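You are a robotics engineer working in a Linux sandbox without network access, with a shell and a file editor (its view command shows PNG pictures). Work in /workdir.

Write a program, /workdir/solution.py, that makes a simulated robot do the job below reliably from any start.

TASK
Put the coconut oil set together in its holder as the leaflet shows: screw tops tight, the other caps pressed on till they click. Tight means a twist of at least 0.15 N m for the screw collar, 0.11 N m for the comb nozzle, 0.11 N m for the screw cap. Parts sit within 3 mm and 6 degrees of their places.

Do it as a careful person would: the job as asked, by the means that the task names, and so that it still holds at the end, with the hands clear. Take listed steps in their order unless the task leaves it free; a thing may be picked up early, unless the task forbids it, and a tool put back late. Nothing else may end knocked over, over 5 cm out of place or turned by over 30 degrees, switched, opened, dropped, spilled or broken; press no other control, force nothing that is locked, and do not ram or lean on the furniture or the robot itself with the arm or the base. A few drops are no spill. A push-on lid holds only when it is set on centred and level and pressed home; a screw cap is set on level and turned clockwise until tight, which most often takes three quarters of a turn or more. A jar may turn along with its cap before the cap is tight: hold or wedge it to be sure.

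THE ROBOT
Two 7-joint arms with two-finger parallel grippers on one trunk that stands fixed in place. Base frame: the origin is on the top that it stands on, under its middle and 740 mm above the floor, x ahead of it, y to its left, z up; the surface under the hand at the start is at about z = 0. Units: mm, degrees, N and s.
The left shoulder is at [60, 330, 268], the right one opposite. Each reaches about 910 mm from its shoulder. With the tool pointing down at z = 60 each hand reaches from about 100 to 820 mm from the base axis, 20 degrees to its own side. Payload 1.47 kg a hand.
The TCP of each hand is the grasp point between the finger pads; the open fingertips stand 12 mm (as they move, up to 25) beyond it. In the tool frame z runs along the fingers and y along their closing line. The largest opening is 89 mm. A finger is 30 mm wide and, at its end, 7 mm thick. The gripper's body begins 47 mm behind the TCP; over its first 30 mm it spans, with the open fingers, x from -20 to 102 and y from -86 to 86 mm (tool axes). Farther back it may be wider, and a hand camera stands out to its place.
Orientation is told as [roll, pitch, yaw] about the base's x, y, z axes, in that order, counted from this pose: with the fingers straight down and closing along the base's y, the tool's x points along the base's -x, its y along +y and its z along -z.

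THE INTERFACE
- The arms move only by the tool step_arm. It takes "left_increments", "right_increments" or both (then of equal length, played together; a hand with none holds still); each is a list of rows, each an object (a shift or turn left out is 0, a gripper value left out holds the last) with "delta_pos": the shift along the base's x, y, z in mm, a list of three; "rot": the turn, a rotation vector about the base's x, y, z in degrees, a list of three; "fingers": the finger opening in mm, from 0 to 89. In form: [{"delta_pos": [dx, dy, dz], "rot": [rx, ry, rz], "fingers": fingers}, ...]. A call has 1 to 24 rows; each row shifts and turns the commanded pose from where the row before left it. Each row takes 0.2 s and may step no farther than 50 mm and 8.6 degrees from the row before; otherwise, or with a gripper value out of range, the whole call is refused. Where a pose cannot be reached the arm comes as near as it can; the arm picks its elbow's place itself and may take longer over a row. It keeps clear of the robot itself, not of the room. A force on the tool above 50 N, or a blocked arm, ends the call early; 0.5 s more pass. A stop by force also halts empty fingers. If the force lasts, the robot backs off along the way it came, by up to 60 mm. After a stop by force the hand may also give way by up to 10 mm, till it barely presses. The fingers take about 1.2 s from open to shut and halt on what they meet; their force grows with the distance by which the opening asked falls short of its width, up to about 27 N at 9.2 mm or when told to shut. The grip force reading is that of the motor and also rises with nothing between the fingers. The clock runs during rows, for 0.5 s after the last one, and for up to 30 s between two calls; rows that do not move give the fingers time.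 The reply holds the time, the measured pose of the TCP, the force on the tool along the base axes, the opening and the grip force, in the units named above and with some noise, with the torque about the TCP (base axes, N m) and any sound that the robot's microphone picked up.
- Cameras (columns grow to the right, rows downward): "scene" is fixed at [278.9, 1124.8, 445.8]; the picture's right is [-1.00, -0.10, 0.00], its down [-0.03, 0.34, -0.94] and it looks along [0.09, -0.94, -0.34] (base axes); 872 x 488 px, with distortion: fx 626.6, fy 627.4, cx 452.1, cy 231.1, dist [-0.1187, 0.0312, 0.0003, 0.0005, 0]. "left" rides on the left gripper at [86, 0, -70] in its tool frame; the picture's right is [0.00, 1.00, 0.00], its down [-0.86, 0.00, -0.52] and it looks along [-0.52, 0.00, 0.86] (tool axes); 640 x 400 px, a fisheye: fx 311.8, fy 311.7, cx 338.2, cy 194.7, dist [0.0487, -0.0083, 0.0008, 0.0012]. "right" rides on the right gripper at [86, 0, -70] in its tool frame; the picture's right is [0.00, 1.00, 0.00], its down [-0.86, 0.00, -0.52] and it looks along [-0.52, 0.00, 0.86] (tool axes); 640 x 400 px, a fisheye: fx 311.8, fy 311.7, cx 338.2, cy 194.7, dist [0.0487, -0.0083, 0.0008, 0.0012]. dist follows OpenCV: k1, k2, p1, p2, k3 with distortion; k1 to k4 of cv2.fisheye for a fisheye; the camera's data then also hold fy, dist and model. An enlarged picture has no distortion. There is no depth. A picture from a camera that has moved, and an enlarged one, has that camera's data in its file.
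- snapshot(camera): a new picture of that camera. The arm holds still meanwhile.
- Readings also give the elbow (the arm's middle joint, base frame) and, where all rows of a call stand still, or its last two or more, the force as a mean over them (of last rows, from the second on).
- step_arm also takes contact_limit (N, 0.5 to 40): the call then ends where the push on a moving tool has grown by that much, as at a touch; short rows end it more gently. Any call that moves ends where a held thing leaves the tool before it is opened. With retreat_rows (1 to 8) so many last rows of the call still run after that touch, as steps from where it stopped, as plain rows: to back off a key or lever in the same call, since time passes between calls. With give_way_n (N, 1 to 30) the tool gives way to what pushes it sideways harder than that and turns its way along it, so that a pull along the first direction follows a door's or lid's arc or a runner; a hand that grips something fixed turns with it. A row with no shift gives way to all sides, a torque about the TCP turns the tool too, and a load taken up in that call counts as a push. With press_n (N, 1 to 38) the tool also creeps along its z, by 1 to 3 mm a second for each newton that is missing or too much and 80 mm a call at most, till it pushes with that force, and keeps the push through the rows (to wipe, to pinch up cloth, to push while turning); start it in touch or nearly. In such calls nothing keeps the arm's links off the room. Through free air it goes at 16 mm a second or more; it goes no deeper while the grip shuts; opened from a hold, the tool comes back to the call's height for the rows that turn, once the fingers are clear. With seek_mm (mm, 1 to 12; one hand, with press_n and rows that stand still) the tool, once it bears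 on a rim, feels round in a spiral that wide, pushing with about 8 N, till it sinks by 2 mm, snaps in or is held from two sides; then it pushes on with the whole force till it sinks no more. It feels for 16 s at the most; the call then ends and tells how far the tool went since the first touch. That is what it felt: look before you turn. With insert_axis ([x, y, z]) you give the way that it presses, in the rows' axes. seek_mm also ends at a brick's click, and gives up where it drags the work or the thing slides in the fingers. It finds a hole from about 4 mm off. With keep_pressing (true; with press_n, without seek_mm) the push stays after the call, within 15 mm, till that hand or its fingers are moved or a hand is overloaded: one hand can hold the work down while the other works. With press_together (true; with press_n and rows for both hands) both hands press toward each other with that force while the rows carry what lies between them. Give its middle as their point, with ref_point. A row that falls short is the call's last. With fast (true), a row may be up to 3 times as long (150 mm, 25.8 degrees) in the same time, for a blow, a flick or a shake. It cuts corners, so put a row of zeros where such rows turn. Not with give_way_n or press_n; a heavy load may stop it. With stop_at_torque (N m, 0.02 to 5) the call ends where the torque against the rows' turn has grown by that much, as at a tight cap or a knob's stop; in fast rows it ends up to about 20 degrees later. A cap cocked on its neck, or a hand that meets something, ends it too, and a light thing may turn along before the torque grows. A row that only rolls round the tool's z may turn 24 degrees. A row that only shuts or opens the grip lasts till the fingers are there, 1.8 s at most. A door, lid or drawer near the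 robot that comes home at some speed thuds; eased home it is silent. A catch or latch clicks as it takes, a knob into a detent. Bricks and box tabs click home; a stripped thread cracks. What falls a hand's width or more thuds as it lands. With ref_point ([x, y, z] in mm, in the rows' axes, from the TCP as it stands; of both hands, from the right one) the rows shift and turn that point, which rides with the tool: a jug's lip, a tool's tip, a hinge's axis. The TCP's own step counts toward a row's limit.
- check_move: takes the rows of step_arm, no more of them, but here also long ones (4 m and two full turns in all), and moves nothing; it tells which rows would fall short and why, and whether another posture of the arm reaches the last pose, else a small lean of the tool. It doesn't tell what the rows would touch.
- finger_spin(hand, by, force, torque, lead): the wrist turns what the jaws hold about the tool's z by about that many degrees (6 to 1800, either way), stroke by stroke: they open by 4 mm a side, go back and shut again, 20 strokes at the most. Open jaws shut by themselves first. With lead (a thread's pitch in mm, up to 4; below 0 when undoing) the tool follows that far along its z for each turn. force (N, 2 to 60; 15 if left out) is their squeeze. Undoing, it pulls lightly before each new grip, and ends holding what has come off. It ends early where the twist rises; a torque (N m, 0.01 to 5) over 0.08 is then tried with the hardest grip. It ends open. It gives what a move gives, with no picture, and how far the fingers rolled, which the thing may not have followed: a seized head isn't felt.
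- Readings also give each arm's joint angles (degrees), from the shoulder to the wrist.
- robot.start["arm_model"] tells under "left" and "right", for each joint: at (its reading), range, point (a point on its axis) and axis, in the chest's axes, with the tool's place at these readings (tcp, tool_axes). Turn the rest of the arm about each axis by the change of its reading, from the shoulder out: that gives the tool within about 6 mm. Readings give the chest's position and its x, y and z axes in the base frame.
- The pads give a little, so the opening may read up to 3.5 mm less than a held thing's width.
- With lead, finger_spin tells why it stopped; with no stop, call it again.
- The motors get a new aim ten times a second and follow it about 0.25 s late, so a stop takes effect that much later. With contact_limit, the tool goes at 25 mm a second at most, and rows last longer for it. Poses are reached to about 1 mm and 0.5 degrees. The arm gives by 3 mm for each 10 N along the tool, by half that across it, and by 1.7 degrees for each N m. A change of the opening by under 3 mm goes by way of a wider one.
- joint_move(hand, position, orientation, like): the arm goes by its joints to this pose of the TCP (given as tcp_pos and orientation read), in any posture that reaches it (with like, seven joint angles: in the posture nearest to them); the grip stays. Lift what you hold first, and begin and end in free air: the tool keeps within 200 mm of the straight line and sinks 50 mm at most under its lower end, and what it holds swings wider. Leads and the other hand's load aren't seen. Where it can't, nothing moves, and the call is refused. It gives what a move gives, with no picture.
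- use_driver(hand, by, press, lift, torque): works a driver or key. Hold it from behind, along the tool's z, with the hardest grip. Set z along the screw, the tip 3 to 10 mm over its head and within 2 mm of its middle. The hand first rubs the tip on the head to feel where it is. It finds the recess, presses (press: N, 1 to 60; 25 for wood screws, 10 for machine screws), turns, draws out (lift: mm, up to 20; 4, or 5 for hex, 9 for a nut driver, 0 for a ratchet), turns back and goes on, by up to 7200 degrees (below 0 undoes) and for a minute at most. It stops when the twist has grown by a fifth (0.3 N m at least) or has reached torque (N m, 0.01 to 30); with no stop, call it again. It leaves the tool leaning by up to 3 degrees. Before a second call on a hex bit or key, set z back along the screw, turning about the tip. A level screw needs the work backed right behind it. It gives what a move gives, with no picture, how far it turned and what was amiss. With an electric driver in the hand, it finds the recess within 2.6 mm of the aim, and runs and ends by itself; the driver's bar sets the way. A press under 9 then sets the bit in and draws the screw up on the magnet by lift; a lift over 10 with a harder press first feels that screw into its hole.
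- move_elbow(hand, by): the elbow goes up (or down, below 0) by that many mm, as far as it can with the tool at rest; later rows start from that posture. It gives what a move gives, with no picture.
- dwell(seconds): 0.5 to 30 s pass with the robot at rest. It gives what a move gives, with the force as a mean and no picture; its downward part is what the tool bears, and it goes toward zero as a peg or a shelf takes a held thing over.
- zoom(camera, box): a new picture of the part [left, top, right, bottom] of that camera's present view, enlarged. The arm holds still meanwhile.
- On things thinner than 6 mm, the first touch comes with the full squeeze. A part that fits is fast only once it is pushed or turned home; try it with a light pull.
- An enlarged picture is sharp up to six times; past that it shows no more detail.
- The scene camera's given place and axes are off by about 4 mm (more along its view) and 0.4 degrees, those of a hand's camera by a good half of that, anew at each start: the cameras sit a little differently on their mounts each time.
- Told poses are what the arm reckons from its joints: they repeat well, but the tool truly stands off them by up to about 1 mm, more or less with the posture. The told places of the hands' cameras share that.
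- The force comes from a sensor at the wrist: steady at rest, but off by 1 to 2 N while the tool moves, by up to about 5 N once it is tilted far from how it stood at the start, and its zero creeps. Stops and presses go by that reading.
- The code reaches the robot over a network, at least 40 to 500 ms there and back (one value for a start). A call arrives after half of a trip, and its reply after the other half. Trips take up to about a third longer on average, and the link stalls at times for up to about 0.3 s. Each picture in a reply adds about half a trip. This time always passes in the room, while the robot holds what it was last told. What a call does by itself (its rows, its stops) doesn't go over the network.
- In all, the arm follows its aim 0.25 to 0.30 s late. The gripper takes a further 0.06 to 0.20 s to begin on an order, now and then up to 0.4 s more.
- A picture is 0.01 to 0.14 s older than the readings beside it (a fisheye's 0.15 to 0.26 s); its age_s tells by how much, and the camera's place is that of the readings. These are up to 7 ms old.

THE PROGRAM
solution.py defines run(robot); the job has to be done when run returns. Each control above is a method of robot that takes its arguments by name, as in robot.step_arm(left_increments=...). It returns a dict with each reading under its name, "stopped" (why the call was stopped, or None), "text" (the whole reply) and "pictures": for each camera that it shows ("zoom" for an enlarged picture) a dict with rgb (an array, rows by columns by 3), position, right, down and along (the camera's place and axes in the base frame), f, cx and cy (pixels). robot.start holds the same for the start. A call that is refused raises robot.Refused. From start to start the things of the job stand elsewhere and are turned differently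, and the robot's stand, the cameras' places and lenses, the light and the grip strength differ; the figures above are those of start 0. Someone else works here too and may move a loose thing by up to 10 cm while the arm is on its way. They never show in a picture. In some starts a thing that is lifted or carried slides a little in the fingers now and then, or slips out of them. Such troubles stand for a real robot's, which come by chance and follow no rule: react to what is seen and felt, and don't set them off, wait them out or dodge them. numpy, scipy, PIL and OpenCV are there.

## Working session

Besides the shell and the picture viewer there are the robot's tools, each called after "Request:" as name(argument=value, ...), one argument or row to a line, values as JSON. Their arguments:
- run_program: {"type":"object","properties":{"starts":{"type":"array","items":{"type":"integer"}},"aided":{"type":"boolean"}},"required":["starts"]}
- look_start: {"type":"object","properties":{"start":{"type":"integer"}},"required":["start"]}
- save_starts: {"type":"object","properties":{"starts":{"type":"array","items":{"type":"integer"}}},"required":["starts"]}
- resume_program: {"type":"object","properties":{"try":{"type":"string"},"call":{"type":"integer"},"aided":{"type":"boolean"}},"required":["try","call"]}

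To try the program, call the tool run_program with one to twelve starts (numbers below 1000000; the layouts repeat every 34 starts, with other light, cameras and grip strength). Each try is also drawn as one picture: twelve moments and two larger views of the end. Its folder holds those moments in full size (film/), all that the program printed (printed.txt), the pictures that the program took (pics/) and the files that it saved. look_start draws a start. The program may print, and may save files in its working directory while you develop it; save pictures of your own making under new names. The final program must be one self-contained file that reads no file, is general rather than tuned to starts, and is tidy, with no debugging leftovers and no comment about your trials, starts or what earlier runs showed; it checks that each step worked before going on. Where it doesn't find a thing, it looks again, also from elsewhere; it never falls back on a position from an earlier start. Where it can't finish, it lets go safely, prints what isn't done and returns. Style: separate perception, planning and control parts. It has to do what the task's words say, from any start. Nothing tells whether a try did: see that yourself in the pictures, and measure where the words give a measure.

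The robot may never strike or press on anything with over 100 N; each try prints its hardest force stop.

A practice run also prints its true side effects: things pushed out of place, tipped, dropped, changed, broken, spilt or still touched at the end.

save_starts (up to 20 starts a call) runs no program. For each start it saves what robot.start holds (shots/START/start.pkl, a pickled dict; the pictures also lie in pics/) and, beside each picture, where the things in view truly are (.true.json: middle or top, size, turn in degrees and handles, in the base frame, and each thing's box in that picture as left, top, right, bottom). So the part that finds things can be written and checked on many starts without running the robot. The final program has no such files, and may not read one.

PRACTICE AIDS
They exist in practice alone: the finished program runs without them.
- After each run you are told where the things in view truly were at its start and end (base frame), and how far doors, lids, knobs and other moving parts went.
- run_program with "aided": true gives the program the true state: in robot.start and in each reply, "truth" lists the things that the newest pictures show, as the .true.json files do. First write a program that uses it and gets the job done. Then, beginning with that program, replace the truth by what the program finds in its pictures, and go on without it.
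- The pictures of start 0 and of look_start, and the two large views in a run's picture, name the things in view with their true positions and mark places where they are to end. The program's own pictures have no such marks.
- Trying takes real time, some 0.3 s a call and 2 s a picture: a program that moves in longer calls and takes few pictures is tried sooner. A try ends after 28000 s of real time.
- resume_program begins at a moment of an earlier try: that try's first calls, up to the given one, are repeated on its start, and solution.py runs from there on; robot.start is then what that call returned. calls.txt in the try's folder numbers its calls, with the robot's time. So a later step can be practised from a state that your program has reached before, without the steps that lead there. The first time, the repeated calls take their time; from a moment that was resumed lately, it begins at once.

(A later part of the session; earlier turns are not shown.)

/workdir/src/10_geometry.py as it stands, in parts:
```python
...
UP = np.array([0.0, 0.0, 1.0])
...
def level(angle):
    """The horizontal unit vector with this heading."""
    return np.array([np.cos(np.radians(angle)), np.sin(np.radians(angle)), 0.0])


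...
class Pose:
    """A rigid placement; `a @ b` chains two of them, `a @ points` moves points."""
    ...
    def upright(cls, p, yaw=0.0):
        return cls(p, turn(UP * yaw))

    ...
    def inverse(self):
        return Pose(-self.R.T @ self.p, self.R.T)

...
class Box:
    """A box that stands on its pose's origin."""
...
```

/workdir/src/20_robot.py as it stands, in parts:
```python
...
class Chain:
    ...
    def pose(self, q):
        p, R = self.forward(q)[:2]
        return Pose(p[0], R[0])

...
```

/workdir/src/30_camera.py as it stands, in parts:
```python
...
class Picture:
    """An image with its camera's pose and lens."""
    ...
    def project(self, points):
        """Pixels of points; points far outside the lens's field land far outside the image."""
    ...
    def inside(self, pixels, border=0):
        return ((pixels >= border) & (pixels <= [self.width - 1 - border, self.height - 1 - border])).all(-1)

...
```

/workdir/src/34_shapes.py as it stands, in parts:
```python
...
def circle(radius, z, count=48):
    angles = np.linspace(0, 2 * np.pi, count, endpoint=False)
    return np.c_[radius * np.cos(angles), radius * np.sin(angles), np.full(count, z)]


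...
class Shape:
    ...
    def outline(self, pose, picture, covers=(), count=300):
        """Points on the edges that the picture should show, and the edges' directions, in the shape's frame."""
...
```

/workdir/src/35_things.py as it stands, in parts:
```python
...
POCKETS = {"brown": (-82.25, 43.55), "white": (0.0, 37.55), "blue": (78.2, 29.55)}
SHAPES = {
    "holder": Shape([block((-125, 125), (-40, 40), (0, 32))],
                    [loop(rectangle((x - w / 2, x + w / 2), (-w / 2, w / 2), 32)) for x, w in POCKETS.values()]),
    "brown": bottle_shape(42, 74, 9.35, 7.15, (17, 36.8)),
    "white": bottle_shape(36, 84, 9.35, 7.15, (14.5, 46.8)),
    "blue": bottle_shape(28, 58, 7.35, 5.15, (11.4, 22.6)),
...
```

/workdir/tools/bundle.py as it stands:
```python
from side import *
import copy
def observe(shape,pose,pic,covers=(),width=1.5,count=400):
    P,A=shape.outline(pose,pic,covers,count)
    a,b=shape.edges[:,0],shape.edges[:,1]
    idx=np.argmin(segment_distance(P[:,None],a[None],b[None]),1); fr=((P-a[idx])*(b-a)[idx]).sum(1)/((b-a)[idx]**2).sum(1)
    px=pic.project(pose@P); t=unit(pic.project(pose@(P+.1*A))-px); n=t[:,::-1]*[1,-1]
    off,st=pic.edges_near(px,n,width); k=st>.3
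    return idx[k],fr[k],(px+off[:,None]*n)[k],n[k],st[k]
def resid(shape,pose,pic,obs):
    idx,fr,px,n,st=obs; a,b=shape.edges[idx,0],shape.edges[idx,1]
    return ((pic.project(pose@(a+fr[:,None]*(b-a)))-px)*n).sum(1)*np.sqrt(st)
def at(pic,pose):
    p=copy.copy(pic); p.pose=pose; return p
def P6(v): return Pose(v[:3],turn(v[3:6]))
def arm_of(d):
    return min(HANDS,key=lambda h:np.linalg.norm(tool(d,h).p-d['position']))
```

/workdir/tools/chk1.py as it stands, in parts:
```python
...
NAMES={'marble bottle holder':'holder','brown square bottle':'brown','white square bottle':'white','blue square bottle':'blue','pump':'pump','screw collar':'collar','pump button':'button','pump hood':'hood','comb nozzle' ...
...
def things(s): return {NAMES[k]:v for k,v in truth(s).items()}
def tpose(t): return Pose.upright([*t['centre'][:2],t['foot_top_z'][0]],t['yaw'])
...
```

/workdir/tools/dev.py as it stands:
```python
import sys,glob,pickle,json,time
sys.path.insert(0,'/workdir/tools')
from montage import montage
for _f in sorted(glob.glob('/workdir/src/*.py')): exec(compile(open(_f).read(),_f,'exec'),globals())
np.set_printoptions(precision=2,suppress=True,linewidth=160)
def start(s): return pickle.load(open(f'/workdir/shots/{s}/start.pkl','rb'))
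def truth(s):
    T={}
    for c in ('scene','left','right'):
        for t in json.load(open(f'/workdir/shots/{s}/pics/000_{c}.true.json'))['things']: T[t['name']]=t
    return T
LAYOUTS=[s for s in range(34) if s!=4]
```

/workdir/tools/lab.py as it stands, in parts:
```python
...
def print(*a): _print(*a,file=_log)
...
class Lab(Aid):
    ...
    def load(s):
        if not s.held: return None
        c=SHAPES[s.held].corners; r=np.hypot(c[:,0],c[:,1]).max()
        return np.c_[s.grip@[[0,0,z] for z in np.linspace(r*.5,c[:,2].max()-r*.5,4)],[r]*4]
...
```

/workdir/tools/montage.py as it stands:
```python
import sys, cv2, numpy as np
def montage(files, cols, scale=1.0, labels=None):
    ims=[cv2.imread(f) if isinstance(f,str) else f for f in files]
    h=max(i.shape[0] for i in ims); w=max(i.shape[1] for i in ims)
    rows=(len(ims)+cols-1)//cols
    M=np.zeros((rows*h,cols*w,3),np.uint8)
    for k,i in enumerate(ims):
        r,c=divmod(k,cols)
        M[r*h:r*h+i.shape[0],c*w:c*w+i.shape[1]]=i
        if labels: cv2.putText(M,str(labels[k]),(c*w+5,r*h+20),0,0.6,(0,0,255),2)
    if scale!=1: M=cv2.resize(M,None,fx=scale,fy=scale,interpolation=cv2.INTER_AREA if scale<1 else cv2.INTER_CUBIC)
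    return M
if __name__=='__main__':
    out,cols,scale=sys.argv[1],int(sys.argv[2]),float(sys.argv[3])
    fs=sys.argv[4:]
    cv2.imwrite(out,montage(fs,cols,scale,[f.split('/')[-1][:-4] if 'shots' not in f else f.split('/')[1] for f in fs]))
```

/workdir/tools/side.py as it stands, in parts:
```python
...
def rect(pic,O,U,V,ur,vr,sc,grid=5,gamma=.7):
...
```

View /workdir/view/a.png

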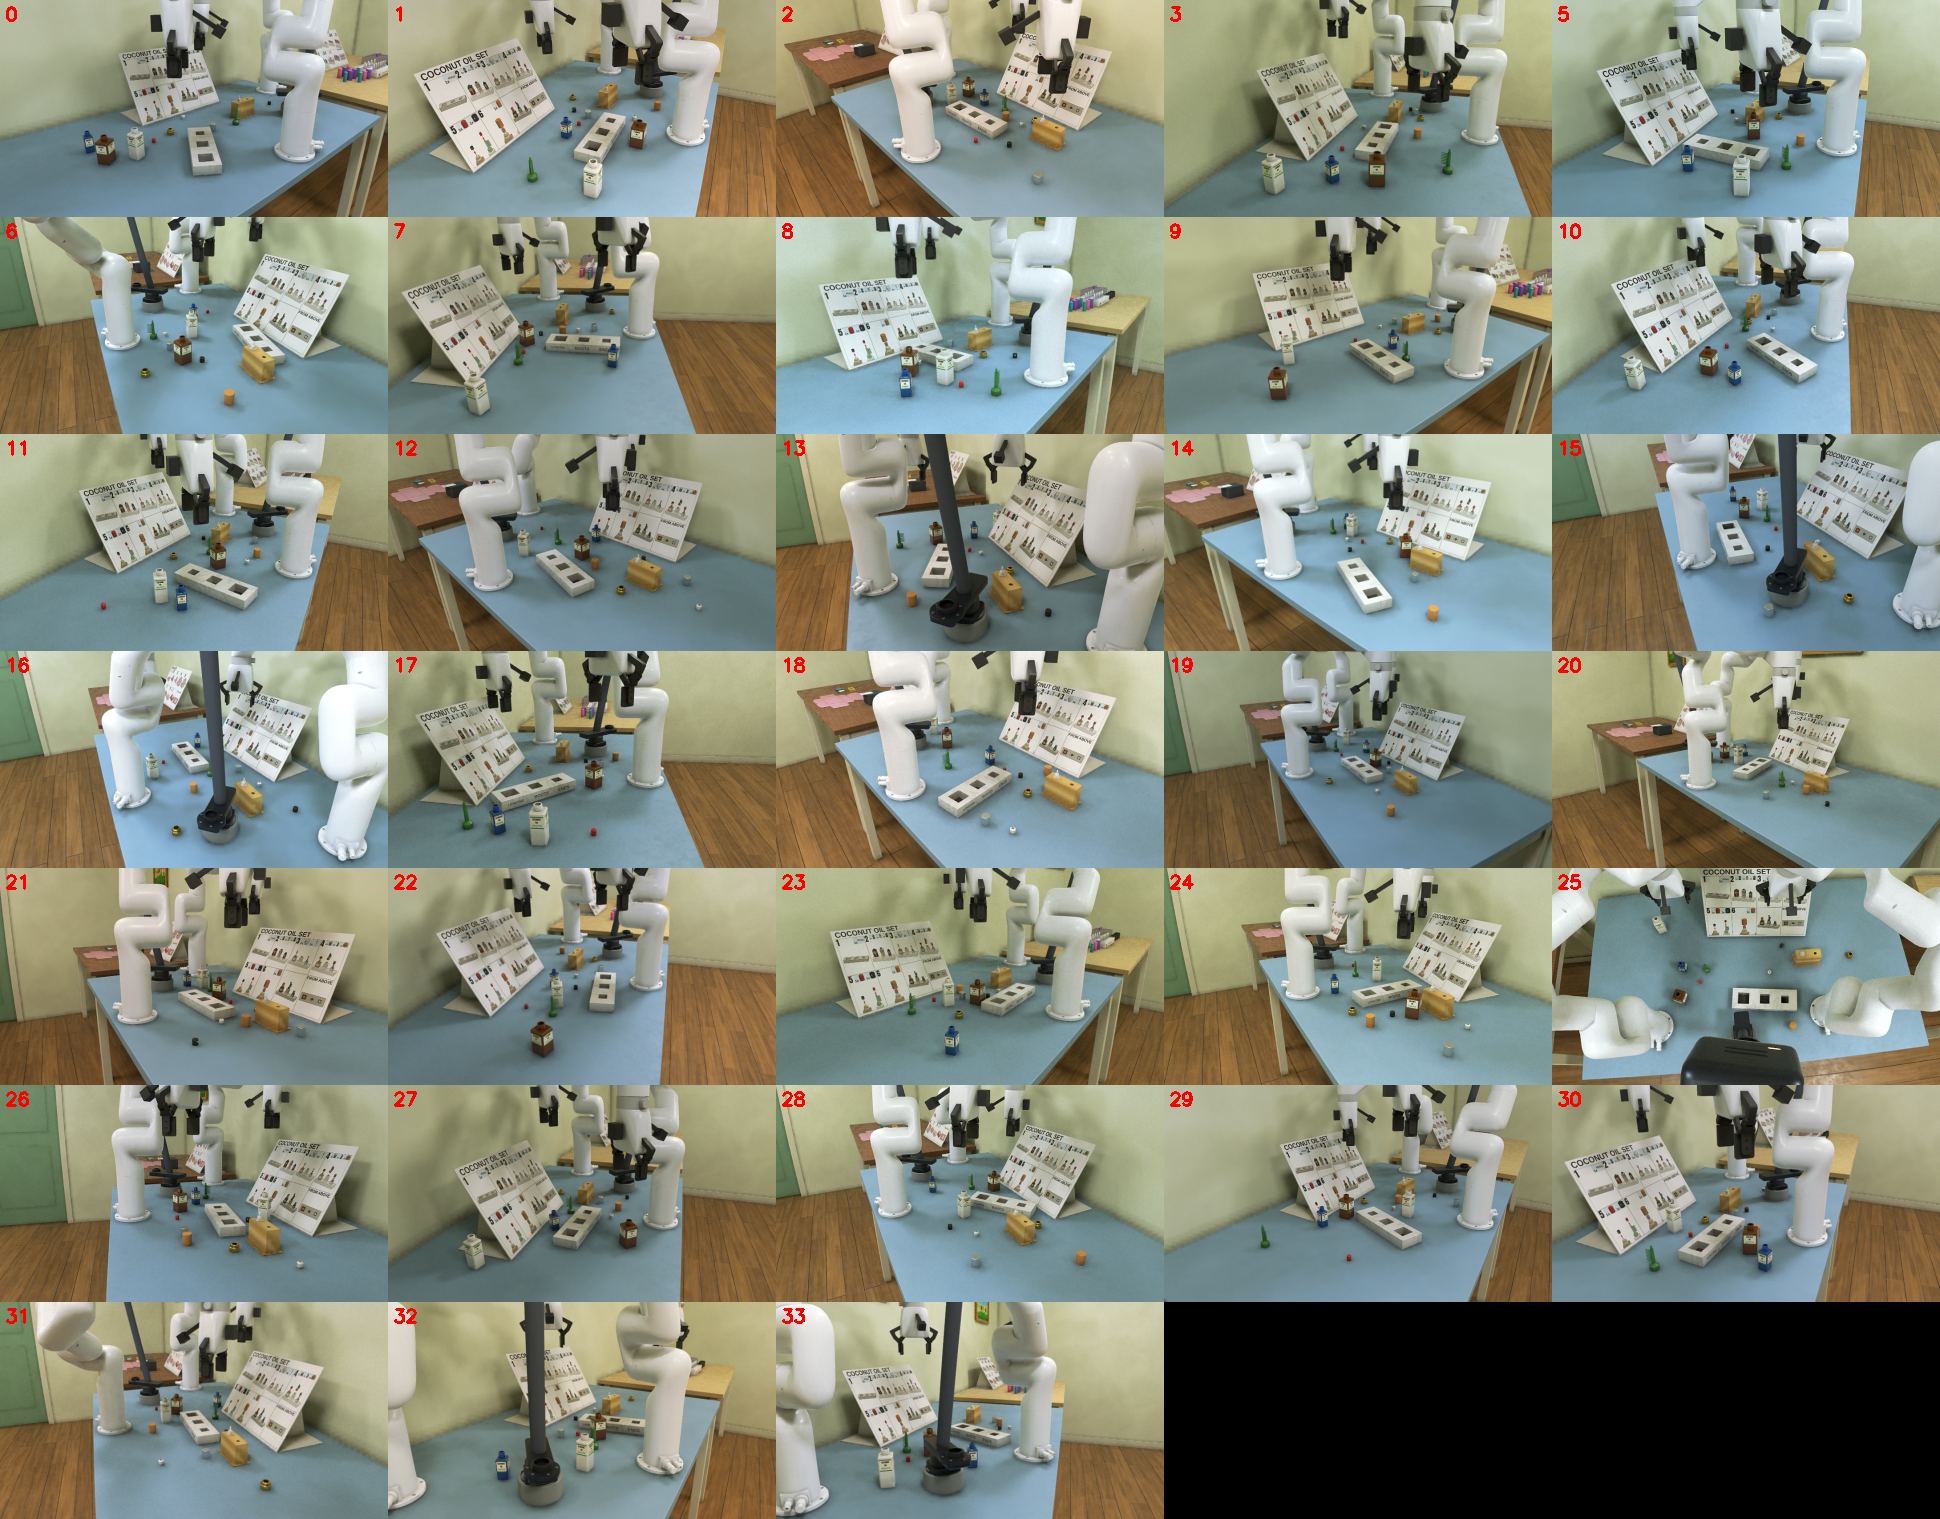

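```bash
cd /workdir; python3 - <<'E'
import sys; sys.path.insert(0,'tools')
from dev import *
S=[9,23,25,27,13,6]
ims=[cv2.resize(start(s)['pictures'][c]['rgb'][:,:,::-1],(400,250),interpolation=cv2.INTER_AREA) for s in S for c in('left','right')]
cv2.imwrite('view/b.png',montage(ims,4,1,[f'{s}{c}' for s in S for c in 'LR']))
for s in LAYOUTS:
    st=start(s); print(s,st['left_tcp_pos'],st['left_orientation'][2],st['right_tcp_pos'],st['right_orientation'][2],end=' | ' if s%2 else '\n')
E
```

```text
0 [390.4, 505.9, 306.7] 0.0 [386.2, 64.3, 297.9] -0.1
1 [380.2, 515.9, 331.3] 0.0 [460.2, 50.2, 262.0] 0.0 | 2 [389.0, -45.2, 329.2] 0.0 [387.8, -510.0, 320.2] 0.1
3 [438.3, 467.5, 250.0] 0.0 [461.8, 23.3, 353.9] 0.0 | 5 [406.5, 495.3, 269.0] 0.0 [460.1, 50.7, 248.0] 0.0 | 6 [462.2, -19.1, 353.9] 0.0 [356.7, -295.1, 322.3] 0.0
7 [367.8, 492.1, 319.0] 0.0 [455.6, 82.1, 267.8] 0.0 | 8 [422.5, 442.2, 320.6] -0.1 [385.3, 71.4, 350.0] 0.0
9 [418.4, 482.4, 337.9] 0.0 [389.1, 42.9, 338.6] 0.0 | 10 [410.3, 492.4, 305.7] -0.1 [460.7, 42.8, 269.8] 0.0
11 [452.4, 476.7, 287.9] 0.0 [462.1, 27.5, 335.2] 0.0 | 12 [542.7, 32.7, 298.6] 0.0 [424.7, -432.2, 301.6] 0.0
13 [450.0, 456.3, 251.0] -0.1 [390.1, 33.8, 275.6] 0.0 | 14 [385.5, -68.1, 305.6] 0.0 [395.7, -504.1, 292.5] 0.0
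15 [412.3, 433.1, 285.2] 0.0 [386.6, 59.1, 280.6] 0.1 | 16 [418.7, 447.4, 265.1] -0.1 [459.7, 58.4, 254.0] -0.1
17 [366.5, 462.1, 318.7] 0.0 [455.5, 80.9, 270.1] 0.0 | 18 [463.5, -12.9, 339.3] 0.1 [392.7, -469.6, 326.3] 0.0
19 [390.2, 32.5, 302.0] 0.0 [447.9, -413.9, 311.5] 0.0 | 20 [462.6, -23.5, 352.9] 0.0 [388.0, -510.6, 301.0] 0.0
21 [390.0, -30.7, 333.3] -0.1 [399.5, -507.5, 310.2] 0.0 | 22 [329.2, 468.9, 357.9] 0.1 [455.8, 80.5, 283.4] 0.0
23 [361.5, 405.1, 326.6] 0.0 [389.8, 36.8, 334.2] 0.0 | 24 [462.5, -15.0, 274.0] 0.0 [446.6, -473.5, 276.9] -0.4
25 [422.6, 189.5, 306.2] 0.0 [357.3, -160.7, 356.8] 0.0 | 26 [462.5, -2.1, 323.9] 0.0 [395.4, -520.8, 311.7] 0.0
27 [319.5, 474.5, 276.8] 0.0 [384.6, 72.4, 355.3] 0.0 | 28 [454.5, -86.4, 286.2] -0.1 [408.6, -477.2, 339.2] 0.0
29 [373.7, 413.8, 346.9] -0.1 [462.1, 24.0, 253.2] 0.0 | 30 [363.2, 527.6, 356.2] -0.1 [499.3, 4.4, 331.0] 0.0
31 [462.8, 11.2, 325.5] 0.0 [498.1, -403.9, 274.0] -0.1 | 32 [386.0, -67.5, 305.1] 0.1 [393.1, -521.1, 282.9] 0.0
33 [388.8, -43.1, 329.4] 0.0 [338.1, -467.1, 356.4] 0.0 | 
```

View /workdir/view/b.png

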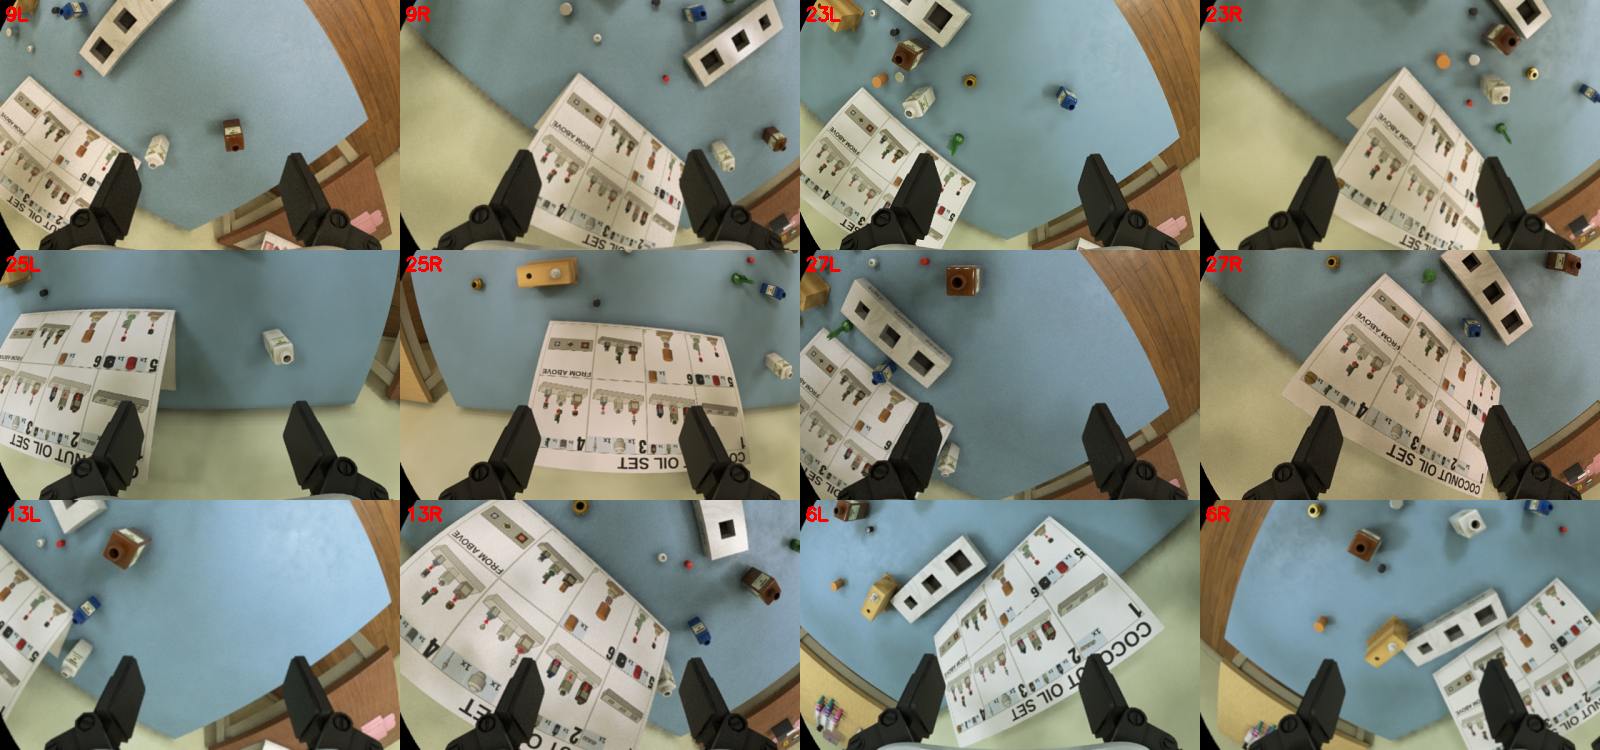

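```bash
cd /workdir; cat > tools/tab.py <<'E'
import sys; sys.path.insert(0,'/workdir/tools')
from dev import *
from chk1 import things,tpose
def tints(rgb):
    l=np.log(cv2.GaussianBlur(rgb.astype(np.float32),(0,0),.8)+6); return np.dstack([l[...,2]-l[...,0],l[...,1]-(l[...,0]+l[...,2])/2,l.mean(2)])
def table_tint(t):
    v=t[::4,::4].reshape(-1,3); v=v[v[:,2]>np.percentile(v[:,2],80)-.9]
    top=np.percentile(v[:,0],92); m=np.median(v[v[:,0]>top-.1],0)
    for _ in range(3): m=np.median(v[np.abs(v[:,0]-m[0])<.09],0)
    return m
X,Y=np.meshgrid(np.arange(-700,1300,10),np.arange(-1200,1200,10),indexing='ij'); G=np.dstack([X,Y,0*X]).astype(float)
ims=[]
for s in LAYOUTS:
    st=start(s); votes=np.zeros(X.shape); o=[]
    for c in ('scene','left','right'):
        p=Picture(st['pictures'][c]); t=tints(p.rgb); m=table_tint(t); d=cv2.blur(t-m,(3,3)); o.append(m[0])
        k=(np.abs(d[...,0]-.03)<.15)&(np.abs(d[...,1])<.06)&(d[...,2]>-.7)
        k=cv2.morphologyEx(k.astype(np.uint8),cv2.MORPH_OPEN,np.ones((5,5))); lab,n=ndimage.label(k); a=np.bincount(lab.ravel()); a[0]=0; k=(a>.015*k.size)[lab]
        votes+=cv2.remap(k.astype(np.uint8),p.project(G).astype(np.float32),None,cv2.INTER_NEAREST)
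    lab,n=ndimage.label(votes>0); a=np.bincount(lab.ravel()); a[0]=0; k=(a>300)[lab]
    T=things(s); L=tpose(T['leaflet']); y=round(L.yaw/45)*45; nrm=level(y+90); P=G[k]
    print(s,np.round(o,2),y+90,round(L.yaw-y),'far',round((P@nrm).max()),round((P@nrm).max()-L.p@nrm),'near',round((P@nrm).min()),'sides',round((P@level(y)).min()-L.p@level(y)),round((P@level(y)).max()-L.p@level(y)),len(T))
    im=np.dstack([80+50*votes*k]*3).astype(np.uint8); px=lambda p:(int((p[1]+1200)/10),int((p[0]+700)/10))
    for n,t in T.items():
        c=Box(tpose(t),t['size']).outline()[[0,2,6,4]]; cv2.polylines(im,[np.array([px(x) for x in c])],True,(0,0,255) if n!='holder' else (0,200,0))
    for yy in(-330,0,330): cv2.circle(im,px((60 if yy else 0,yy)),5,(255,0,0),1)
    ims.append(im[::-1,::-1].copy())
cv2.imwrite('view/a.png',montage(ims,7,1,LAYOUTS))
E
python3 tools/tab.py
```

```text
0 [0.29 0.26 0.28] -45 3 far 523 117 near -283 sides -741 617 13
1 [0.21 0.27 0.26] -45 0 far 523 132 near -269 sides -561 762 13
2 [0.14 0.23 0.21] 45 -5 far 530 152 near -269 sides -736 593 13
3 [0.19 0.19 0.17] -45 -2 far 523 124 near -269 sides -701 656 13
5 [0.36 0.38 0.36] -45 4 far 523 148 near -262 sides -677 660 13
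6 [0.32 0.31 0.28] 45 1 far 530 124 near -262 sides -716 641 13
7 [0.21 0.27 0.35] -45 -2 far 530 148 near -262 sides -585 822 13
8 [0.4  0.28 0.21] -45 0 far 530 122 near -276 sides -675 718 13
9 [0.19 0.09 0.11] -45 2 far 523 112 near -276 sides -578 773 13
10 [0.35 0.38 0.32] -45 -11 far 530 197 near -269 sides -641 731 13
11 [0.27 0.17 0.24] -45 -5 far 530 135 near -269 sides -708 643 13
12 [0.24 0.19 0.27] 45 2 far 537 132 near -269 sides -708 643 13
13 [0.18 0.27 0.19] -45 1 far 530 165 near -269 sides -692 454 12
14 [0.34 0.3  0.29] 45 -2 far 523 150 near -290 sides -752 563 13
15 [0.4  0.32 0.33] -45 6 far 537 146 near -262 sides -734 560 13
16 [0.38 0.38 0.34] -45 5 far 537 152 near -262 sides -612 661 13
17 [0.23 0.23 0.22] -45 -2 far 530 132 near -269 sides -687 721 13
18 [0.28 0.3  0.28] 45 -5 far 530 135 near -269 sides -704 668 13
19 [0.35 0.25 0.32] 45 5 far 544 172 near -269 sides -743 650 13
20 [0.22 0.14 0.23] 45 -9 far 523 148 near -297 sides -700 679 13
21 [0.16 0.26 0.26] 45 4 far 530 187 near -290 sides -751 578 13
22 [0.24 0.26 0.22] -45 0 far 523 168 near -269 sides -627 709 13
23 [0.2  0.17 0.1 ] -45 -4 far 530 146 near -283 sides -571 780 13
24 [0.24 0.14 0.27] 45 -10 far 523 144 near -283 sides -693 651 13
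25 [0.25 0.2  0.1 ] 0 -5 far 680 176 near -110 sides -738 632 13
26 [0.26 0.28 0.1 ] 45 2 far 523 132 near -262 sides -675 668 13
27 [0.19 0.2  0.06] -45 1 far 523 222 near -269 sides -624 720 13
28 [0.26 0.2  0.24] 45 -1 far 523 115 near -269 sides -699 680 13
29 [0.26 0.25 0.26] -45 2 far 523 140 near -276 sides -707 651 13
30 [0.26 0.28 0.31] -45 2 far 523 144 near -269 sides -697 632 13
31 [0.22 0.21 0.34] 45 0 far 523 155 near -269 sides -667 620 13
32 [0.13 0.15 0.04] 45 1 far 530 174 near -276 sides -741 567 13
33 [0.24 0.26 0.26] 45 -2 far 523 117 near -269 sides -625 690 13
```

View /workdir/view/a.png

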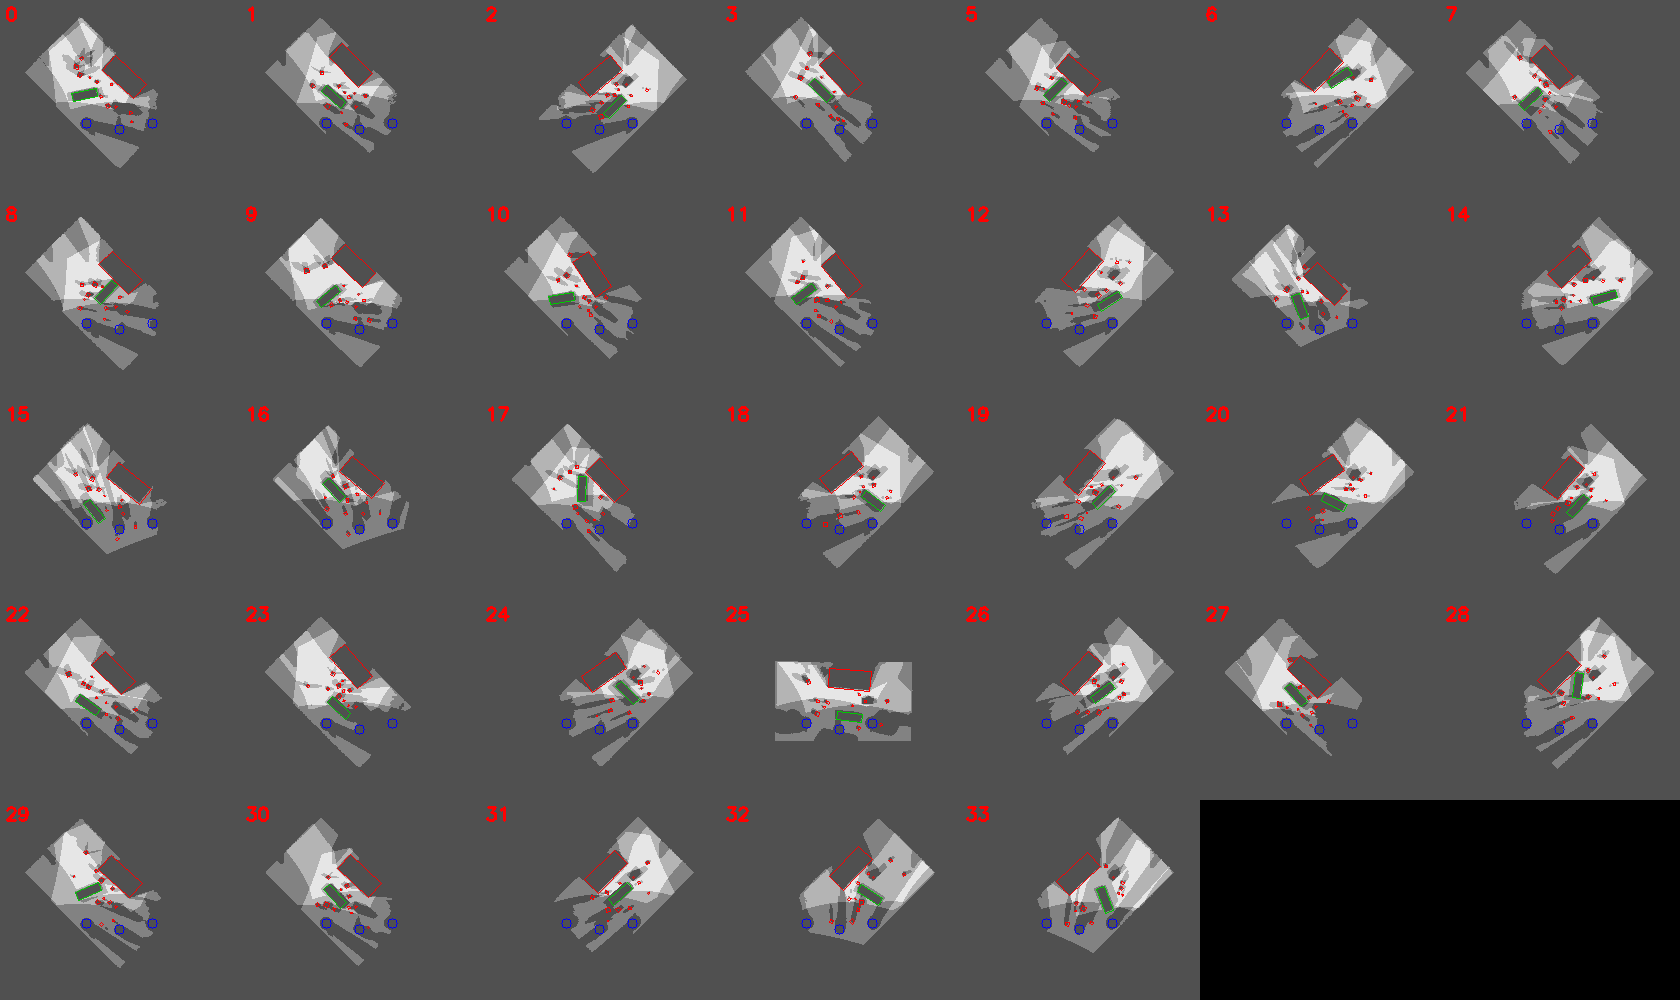

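```bash
cd /workdir; cat > src/32_colours.py <<'E'


def tints(rgb):
    """Blueness, greenness and lightness of every pixel, on a logarithmic scale."""
    red, green, blue = np.moveaxis(np.log(cv2.GaussianBlur(rgb.astype(np.float32), (0, 0), 0.8) + 6), -1, 0)
    return np.dstack([blue - red, green - (red + blue) / 2, (red + green + blue) / 3])


def table_tint(rgb):
    """The tint of the table, which is the bluest large area in a wide view."""
    pixels = tints(rgb)[::4, ::4].reshape(-1, 3)
    pixels = pixels[pixels[:, 2] > np.percentile(pixels[:, 2], 80) - 0.9]
    tint = np.median(pixels[pixels[:, 0] > np.percentile(pixels[:, 0], 92) - 0.1], 0)
    for _ in range(3):
        tint = np.median(pixels[np.abs(pixels[:, 0] - tint[0]) < 0.09], 0)
    return tint
E
cat > tools/col.py <<'E'
import sys; sys.path.insert(0,'/workdir/tools')
from dev import *
from chk1 import things,tpose,NAMES
D={}; crops={}
for s in LAYOUTS:
    st=start(s); T=things(s)
    for c in ('left','right','scene'):
        p=Picture(st['pictures'][c]); t=tints(p.rgb)-table_tint(p.rgb)
        for tt in json.load(open(f'shots/{s}/pics/000_{c}.true.json'))['things']:
            n=NAMES[tt['name']]; P=tpose(tt)
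            if n=='leaflet': pts=P@[[x,-97+135*z/266,z] for x in range(-190,190,20) for z in range(10,200,20)]
            elif n=='holder': pts=P@[[x,y,32] for x in range(-115,115,10) for y in(-32,32)]
            elif n=='pump': n='block'; pts=Pose.upright([*P.p[:2],0],P.yaw)@[[x,y,50] for x in range(10,50,5) for y in(-10,0,10)]
            elif n in POCKETS: h=POCKETS[n][1]/2-5; pts=P@[[x,y,z] for x in(-h,h) for y in(-h,h) for z in (8,16,SHAPES[n].corners[:,2].max()-16)]
            else:
                if n=='nozzle': P=P@Pose([-3.5,0,0])
                pts=P@[[0,0,SHAPES[n].middle[2] if n!='nozzle' else 12]]
            uv=p.project(pts); uv=uv[p.inside(uv,8)]
            if not len(uv) or c=='scene': continue
            u=np.round(uv).astype(int); D.setdefault(n,[]).append(np.median(t[u[:,1],u[:,0]],0))
            if len(pts)==1: crops.setdefault(n,[]).append(cv2.resize(p.rgb[u[0,1]-8:u[0,1]+8,u[0,0]-8:u[0,0]+8,::-1],(48,48),interpolation=cv2.INTER_NEAREST))
for n,v in D.items(): print(n,len(v),*[np.percentile(np.array(v)[:,k],[10,30,50,70,90]) for k in range(3)])
cv2.imwrite('view/a.png',np.vstack([np.hstack((v+[v[0]*0]*30)[:30]) for v in crops.values()]))
E
python3 tools/col.py
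```

```text
holder 62 [-0.37 -0.34 -0.31 -0.29 -0.27] [-0.06 -0.05 -0.04 -0.04 -0.02] [0.21 0.25 0.31 0.36 0.42]
brown 47 [-0.86 -0.71 -0.64 -0.59 -0.45] [-0.05 -0.04 -0.03 -0.02 -0.  ] [-0.93 -0.86 -0.75 -0.69 -0.55]
white 42 [-0.36 -0.34 -0.32 -0.31 -0.29] [-0.03 -0.02 -0.01 -0.    0.02] [-0.29 -0.03  0.09  0.14  0.19]
blue 42 [0.04 0.26 0.33 0.39 0.5 ] [-0.05 -0.03 -0.02 -0.02  0.  ] [-0.86 -0.75 -0.67 -0.58 -0.38]
collar 39 [-1.58 -1.34 -1.18 -1.07 -0.67] [0.07 0.21 0.23 0.27 0.36] [-1.3  -0.76 -0.45 -0.31 -0.16]
nozzle 30 [-0.47 -0.4  -0.38 -0.36 -0.31] [0.33 0.4  0.46 0.5  0.53] [-1.12 -0.86 -0.69 -0.61 -0.49]
tip 44 [-1.55 -1.48 -1.37 -1.32 -1.14] [-0.53 -0.5  -0.47 -0.45 -0.41] [-1.01 -0.77 -0.64 -0.55 -0.38]
roller 41 [-0.41 -0.36 -0.32 -0.3  -0.28] [-0.04 -0.03 -0.02 -0.01  0.01] [-0.11  0.01  0.13  0.2   0.36]
cap 38 [-0.46 -0.42 -0.27 -0.08 -0.02] [-0.04  0.    0.02  0.02  0.04] [-0.29 -0.17 -0.12 -0.01  0.16]
leaflet 66 [-0.34 -0.32 -0.31 -0.3  -0.28] [-0.05 -0.05 -0.04 -0.04 -0.03] [0.18 0.22 0.27 0.3  0.34]
block 36 [-1.07 -1.02 -0.96 -0.8  -0.73] [0.06 0.08 0.1  0.14 0.15] [-0.12 -0.06  0.02  0.07  0.14]
button 37 [-0.39 -0.35 -0.3  -0.26 -0.22] [-0.03 -0.02 -0.01  0.01  0.02] [-1.4  -1.21 -1.1  -1.02 -0.39]
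hood 28 [-1.25 -1.2  -1.17 -1.14 -1.05] [0.04 0.05 0.06 0.08 0.11] [-0.63 -0.44 -0.33 -0.16 -0.06]
```

View /workdir/view/a.png

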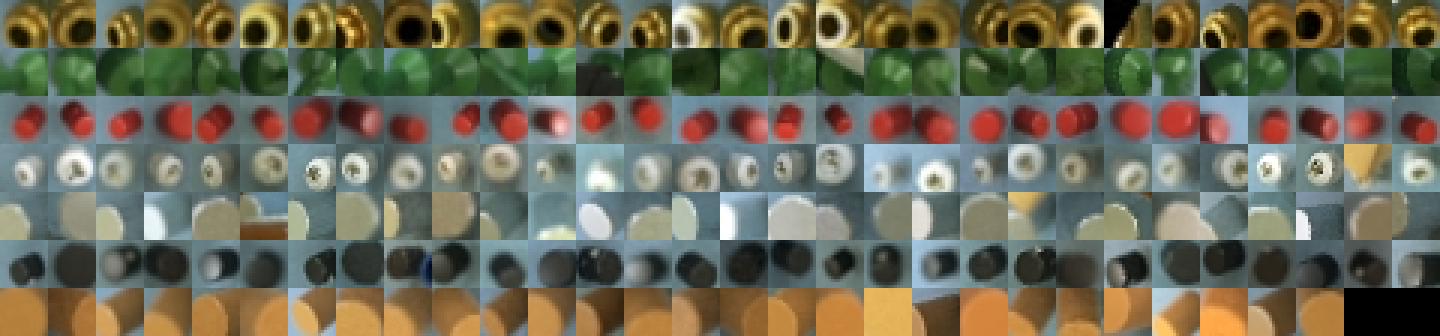

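```bash
cd /workdir; cat > tools/blk.py <<'E'
from chk1 import *
ims=[]
for s in LAYOUTS:
    st=start(s); T=things(s); P=tpose(T['pump']); P=Pose.upright([*P.p[:2],0],P.yaw)
    for c in ('left','right'):
        p=Picture(st['pictures'][c]); uv=p.project(P@[[-40,-40,66],[90,40,66],[-40,40,0],[90,-40,0]])
        if p.inside(uv,0).all() and np.linalg.norm(p.pose.p-P.p)<470 and len(ims)<12:
            ims.append(rect(p,P@[0,0,66],P.R[:,0],P.R[:,1],(-50,100),(-45,45),2.6,10)); print(s,c,P.inverse()@p.pose.p)
D=load('010_start1','012_start9','013_start3'); print([k for k in D if 'pump' in k])
z=[]
for r in ('010_start1','012_start9','013_start3'):
    for k,d in load(r).items():
        if k.startswith('pump') and 'inhand' not in k: z.append(cv2.resize(d['rgb'][:,:,::-1],(390,390)))
cv2.imwrite('view/a.png',np.vstack([montage(ims,4),montage((z+z)[:4],4)]))
E
python3 tools/blk.py
```

```text
6 right [-209.16 -152.03  392.2 ]
12 right [ -63.64 -200.68  371.4 ]
14 right [ -33.59 -271.74  362.1 ]
19 right [ -59.54 -170.98  381.3 ]
20 right [ -33.73 -282.06  370.4 ]
24 right [ -18.6  -214.32  347.  ]
28 left [-287.72   64.13  355.9 ]
31 right [ -31.54 -129.12  343.6 ]
32 right [ -23.69 -285.6   352.5 ]
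['pump hover', 'pump inhand', 'pump side', 'pump below']Traceback (most recent call last):
  File "/workdir/tools/blk.py", line 14, in <module>
    cv2.imwrite('view/a.png',np.vstack([montage(ims,4),montage((z+z)[:4],4)]))
                             ~~~~~~~~~^^^^^^^^^^^^^^^^^^^^^^^^^^^^^^^^^^^^^^^
    return _nx.concatenate(arrs, 0, dtype=dtype, casting=casting)
           ~~~~~~~~~~~~~~~^^^^^^^^^^^^^^^^^^^^^^^^^^^^^^^^^^^^^^^
ValueError: all the input array dimensions except for the concatenation axis must match exactly, but along dimension 1, the array at index 0 has size 1564 and the array at index 1 has size 1560
```

View /workdir/view/a.png

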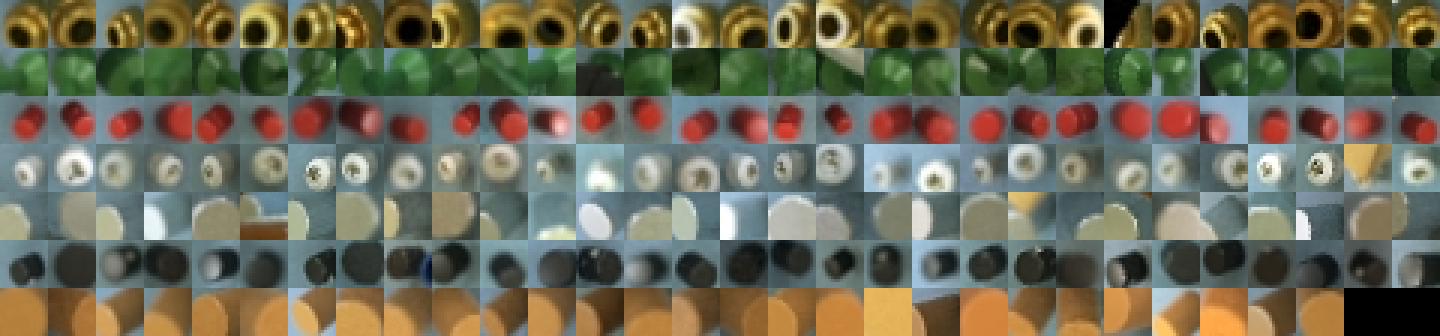

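```bash
cd /workdir; rm view/a.png; sed -i 's/(390,390)/(391,391)/' tools/blk.py; python3 tools/blk.py >/dev/null
```

```text
(no output)
```

View /workdir/view/a.png

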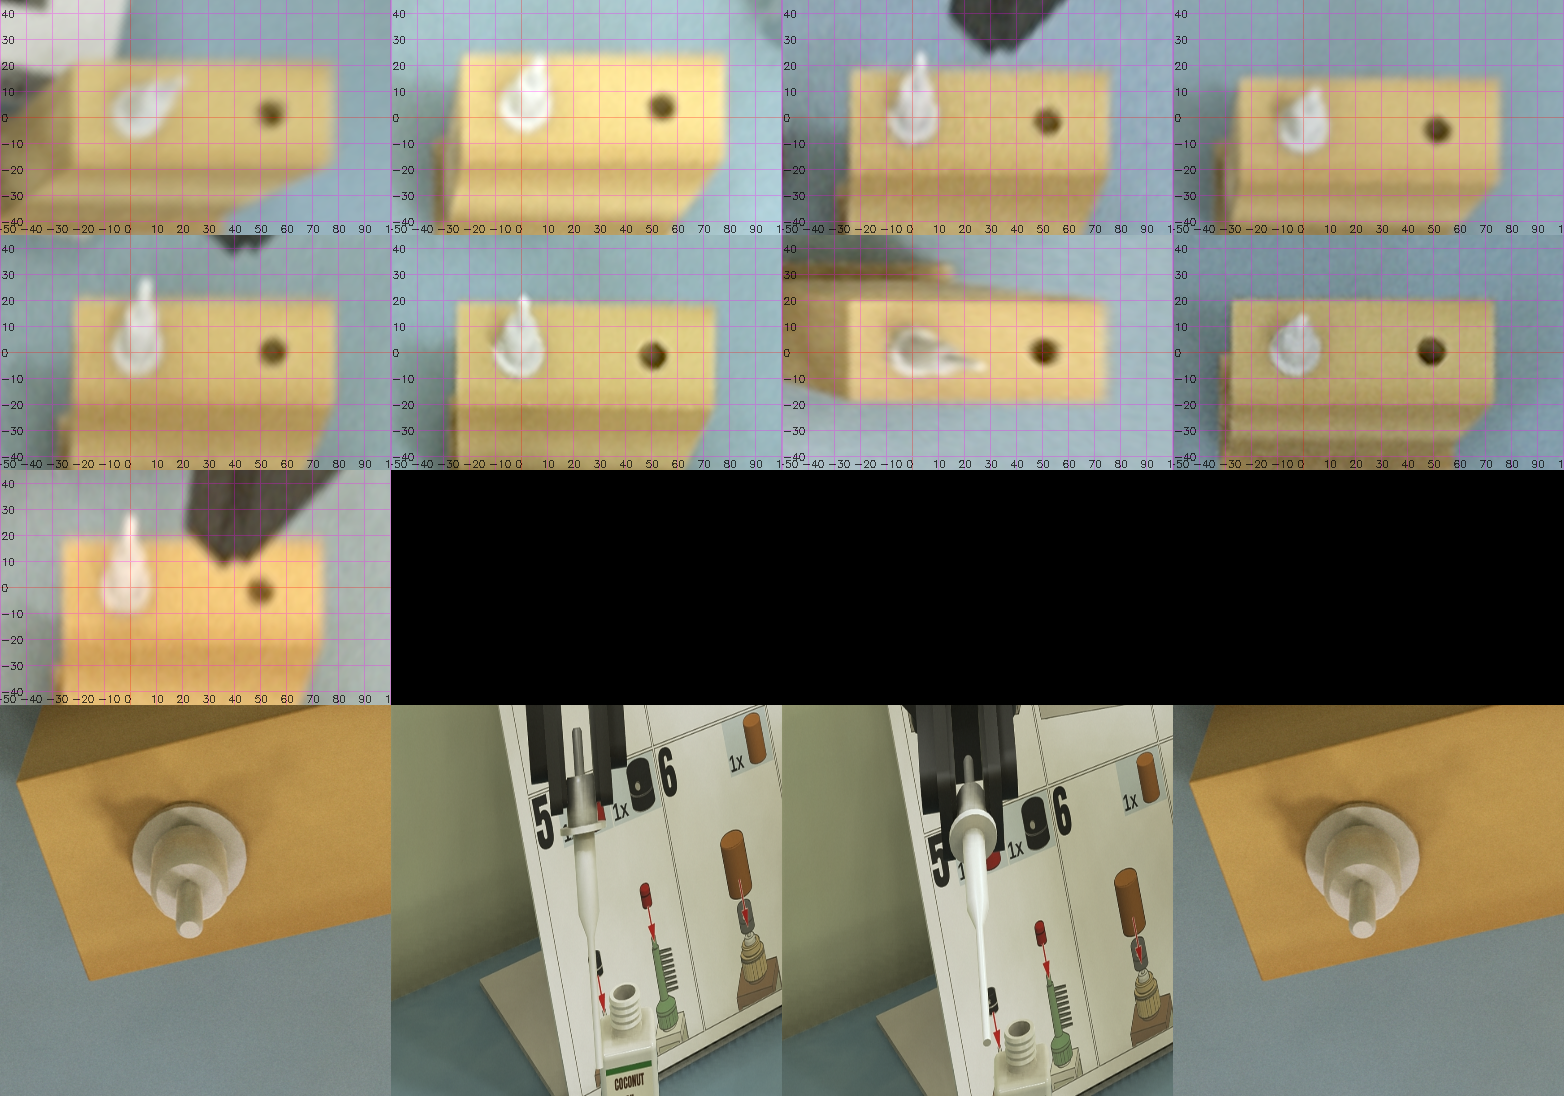

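```bash
cd /workdir; cat > tools/noz.py <<'E'
from chk1 import *
ims=[]
for d in pickle.load(open('runs/020_start0/data.pkl','rb')):
    if 'nozzle' in d['tag']:
        T,pic,cov,P=lab(d); ims.append(cv2.resize(d['rgb'][:,:,::-1],(480,480)))
        if 'check' in d['tag']:
            Q=Pose.upright([350.8,353.6,95],-75); r=rect(pic,Q.p,Q.R[:,0],UP,(-20,28),(0,78),6.15,5); ims.append(r[:480])
D=load('010_start1','012_start9','013_start3')
for k,d in D.items():
    if k.startswith('nozzle side'): ims.append(cv2.resize(d['rgb'][:,:,::-1],(480,480)))
cv2.imwrite('view/a.png',montage(ims,4))
E
rm -f view/a.png; python3 tools/noz.py
```

```text
(no output)
```

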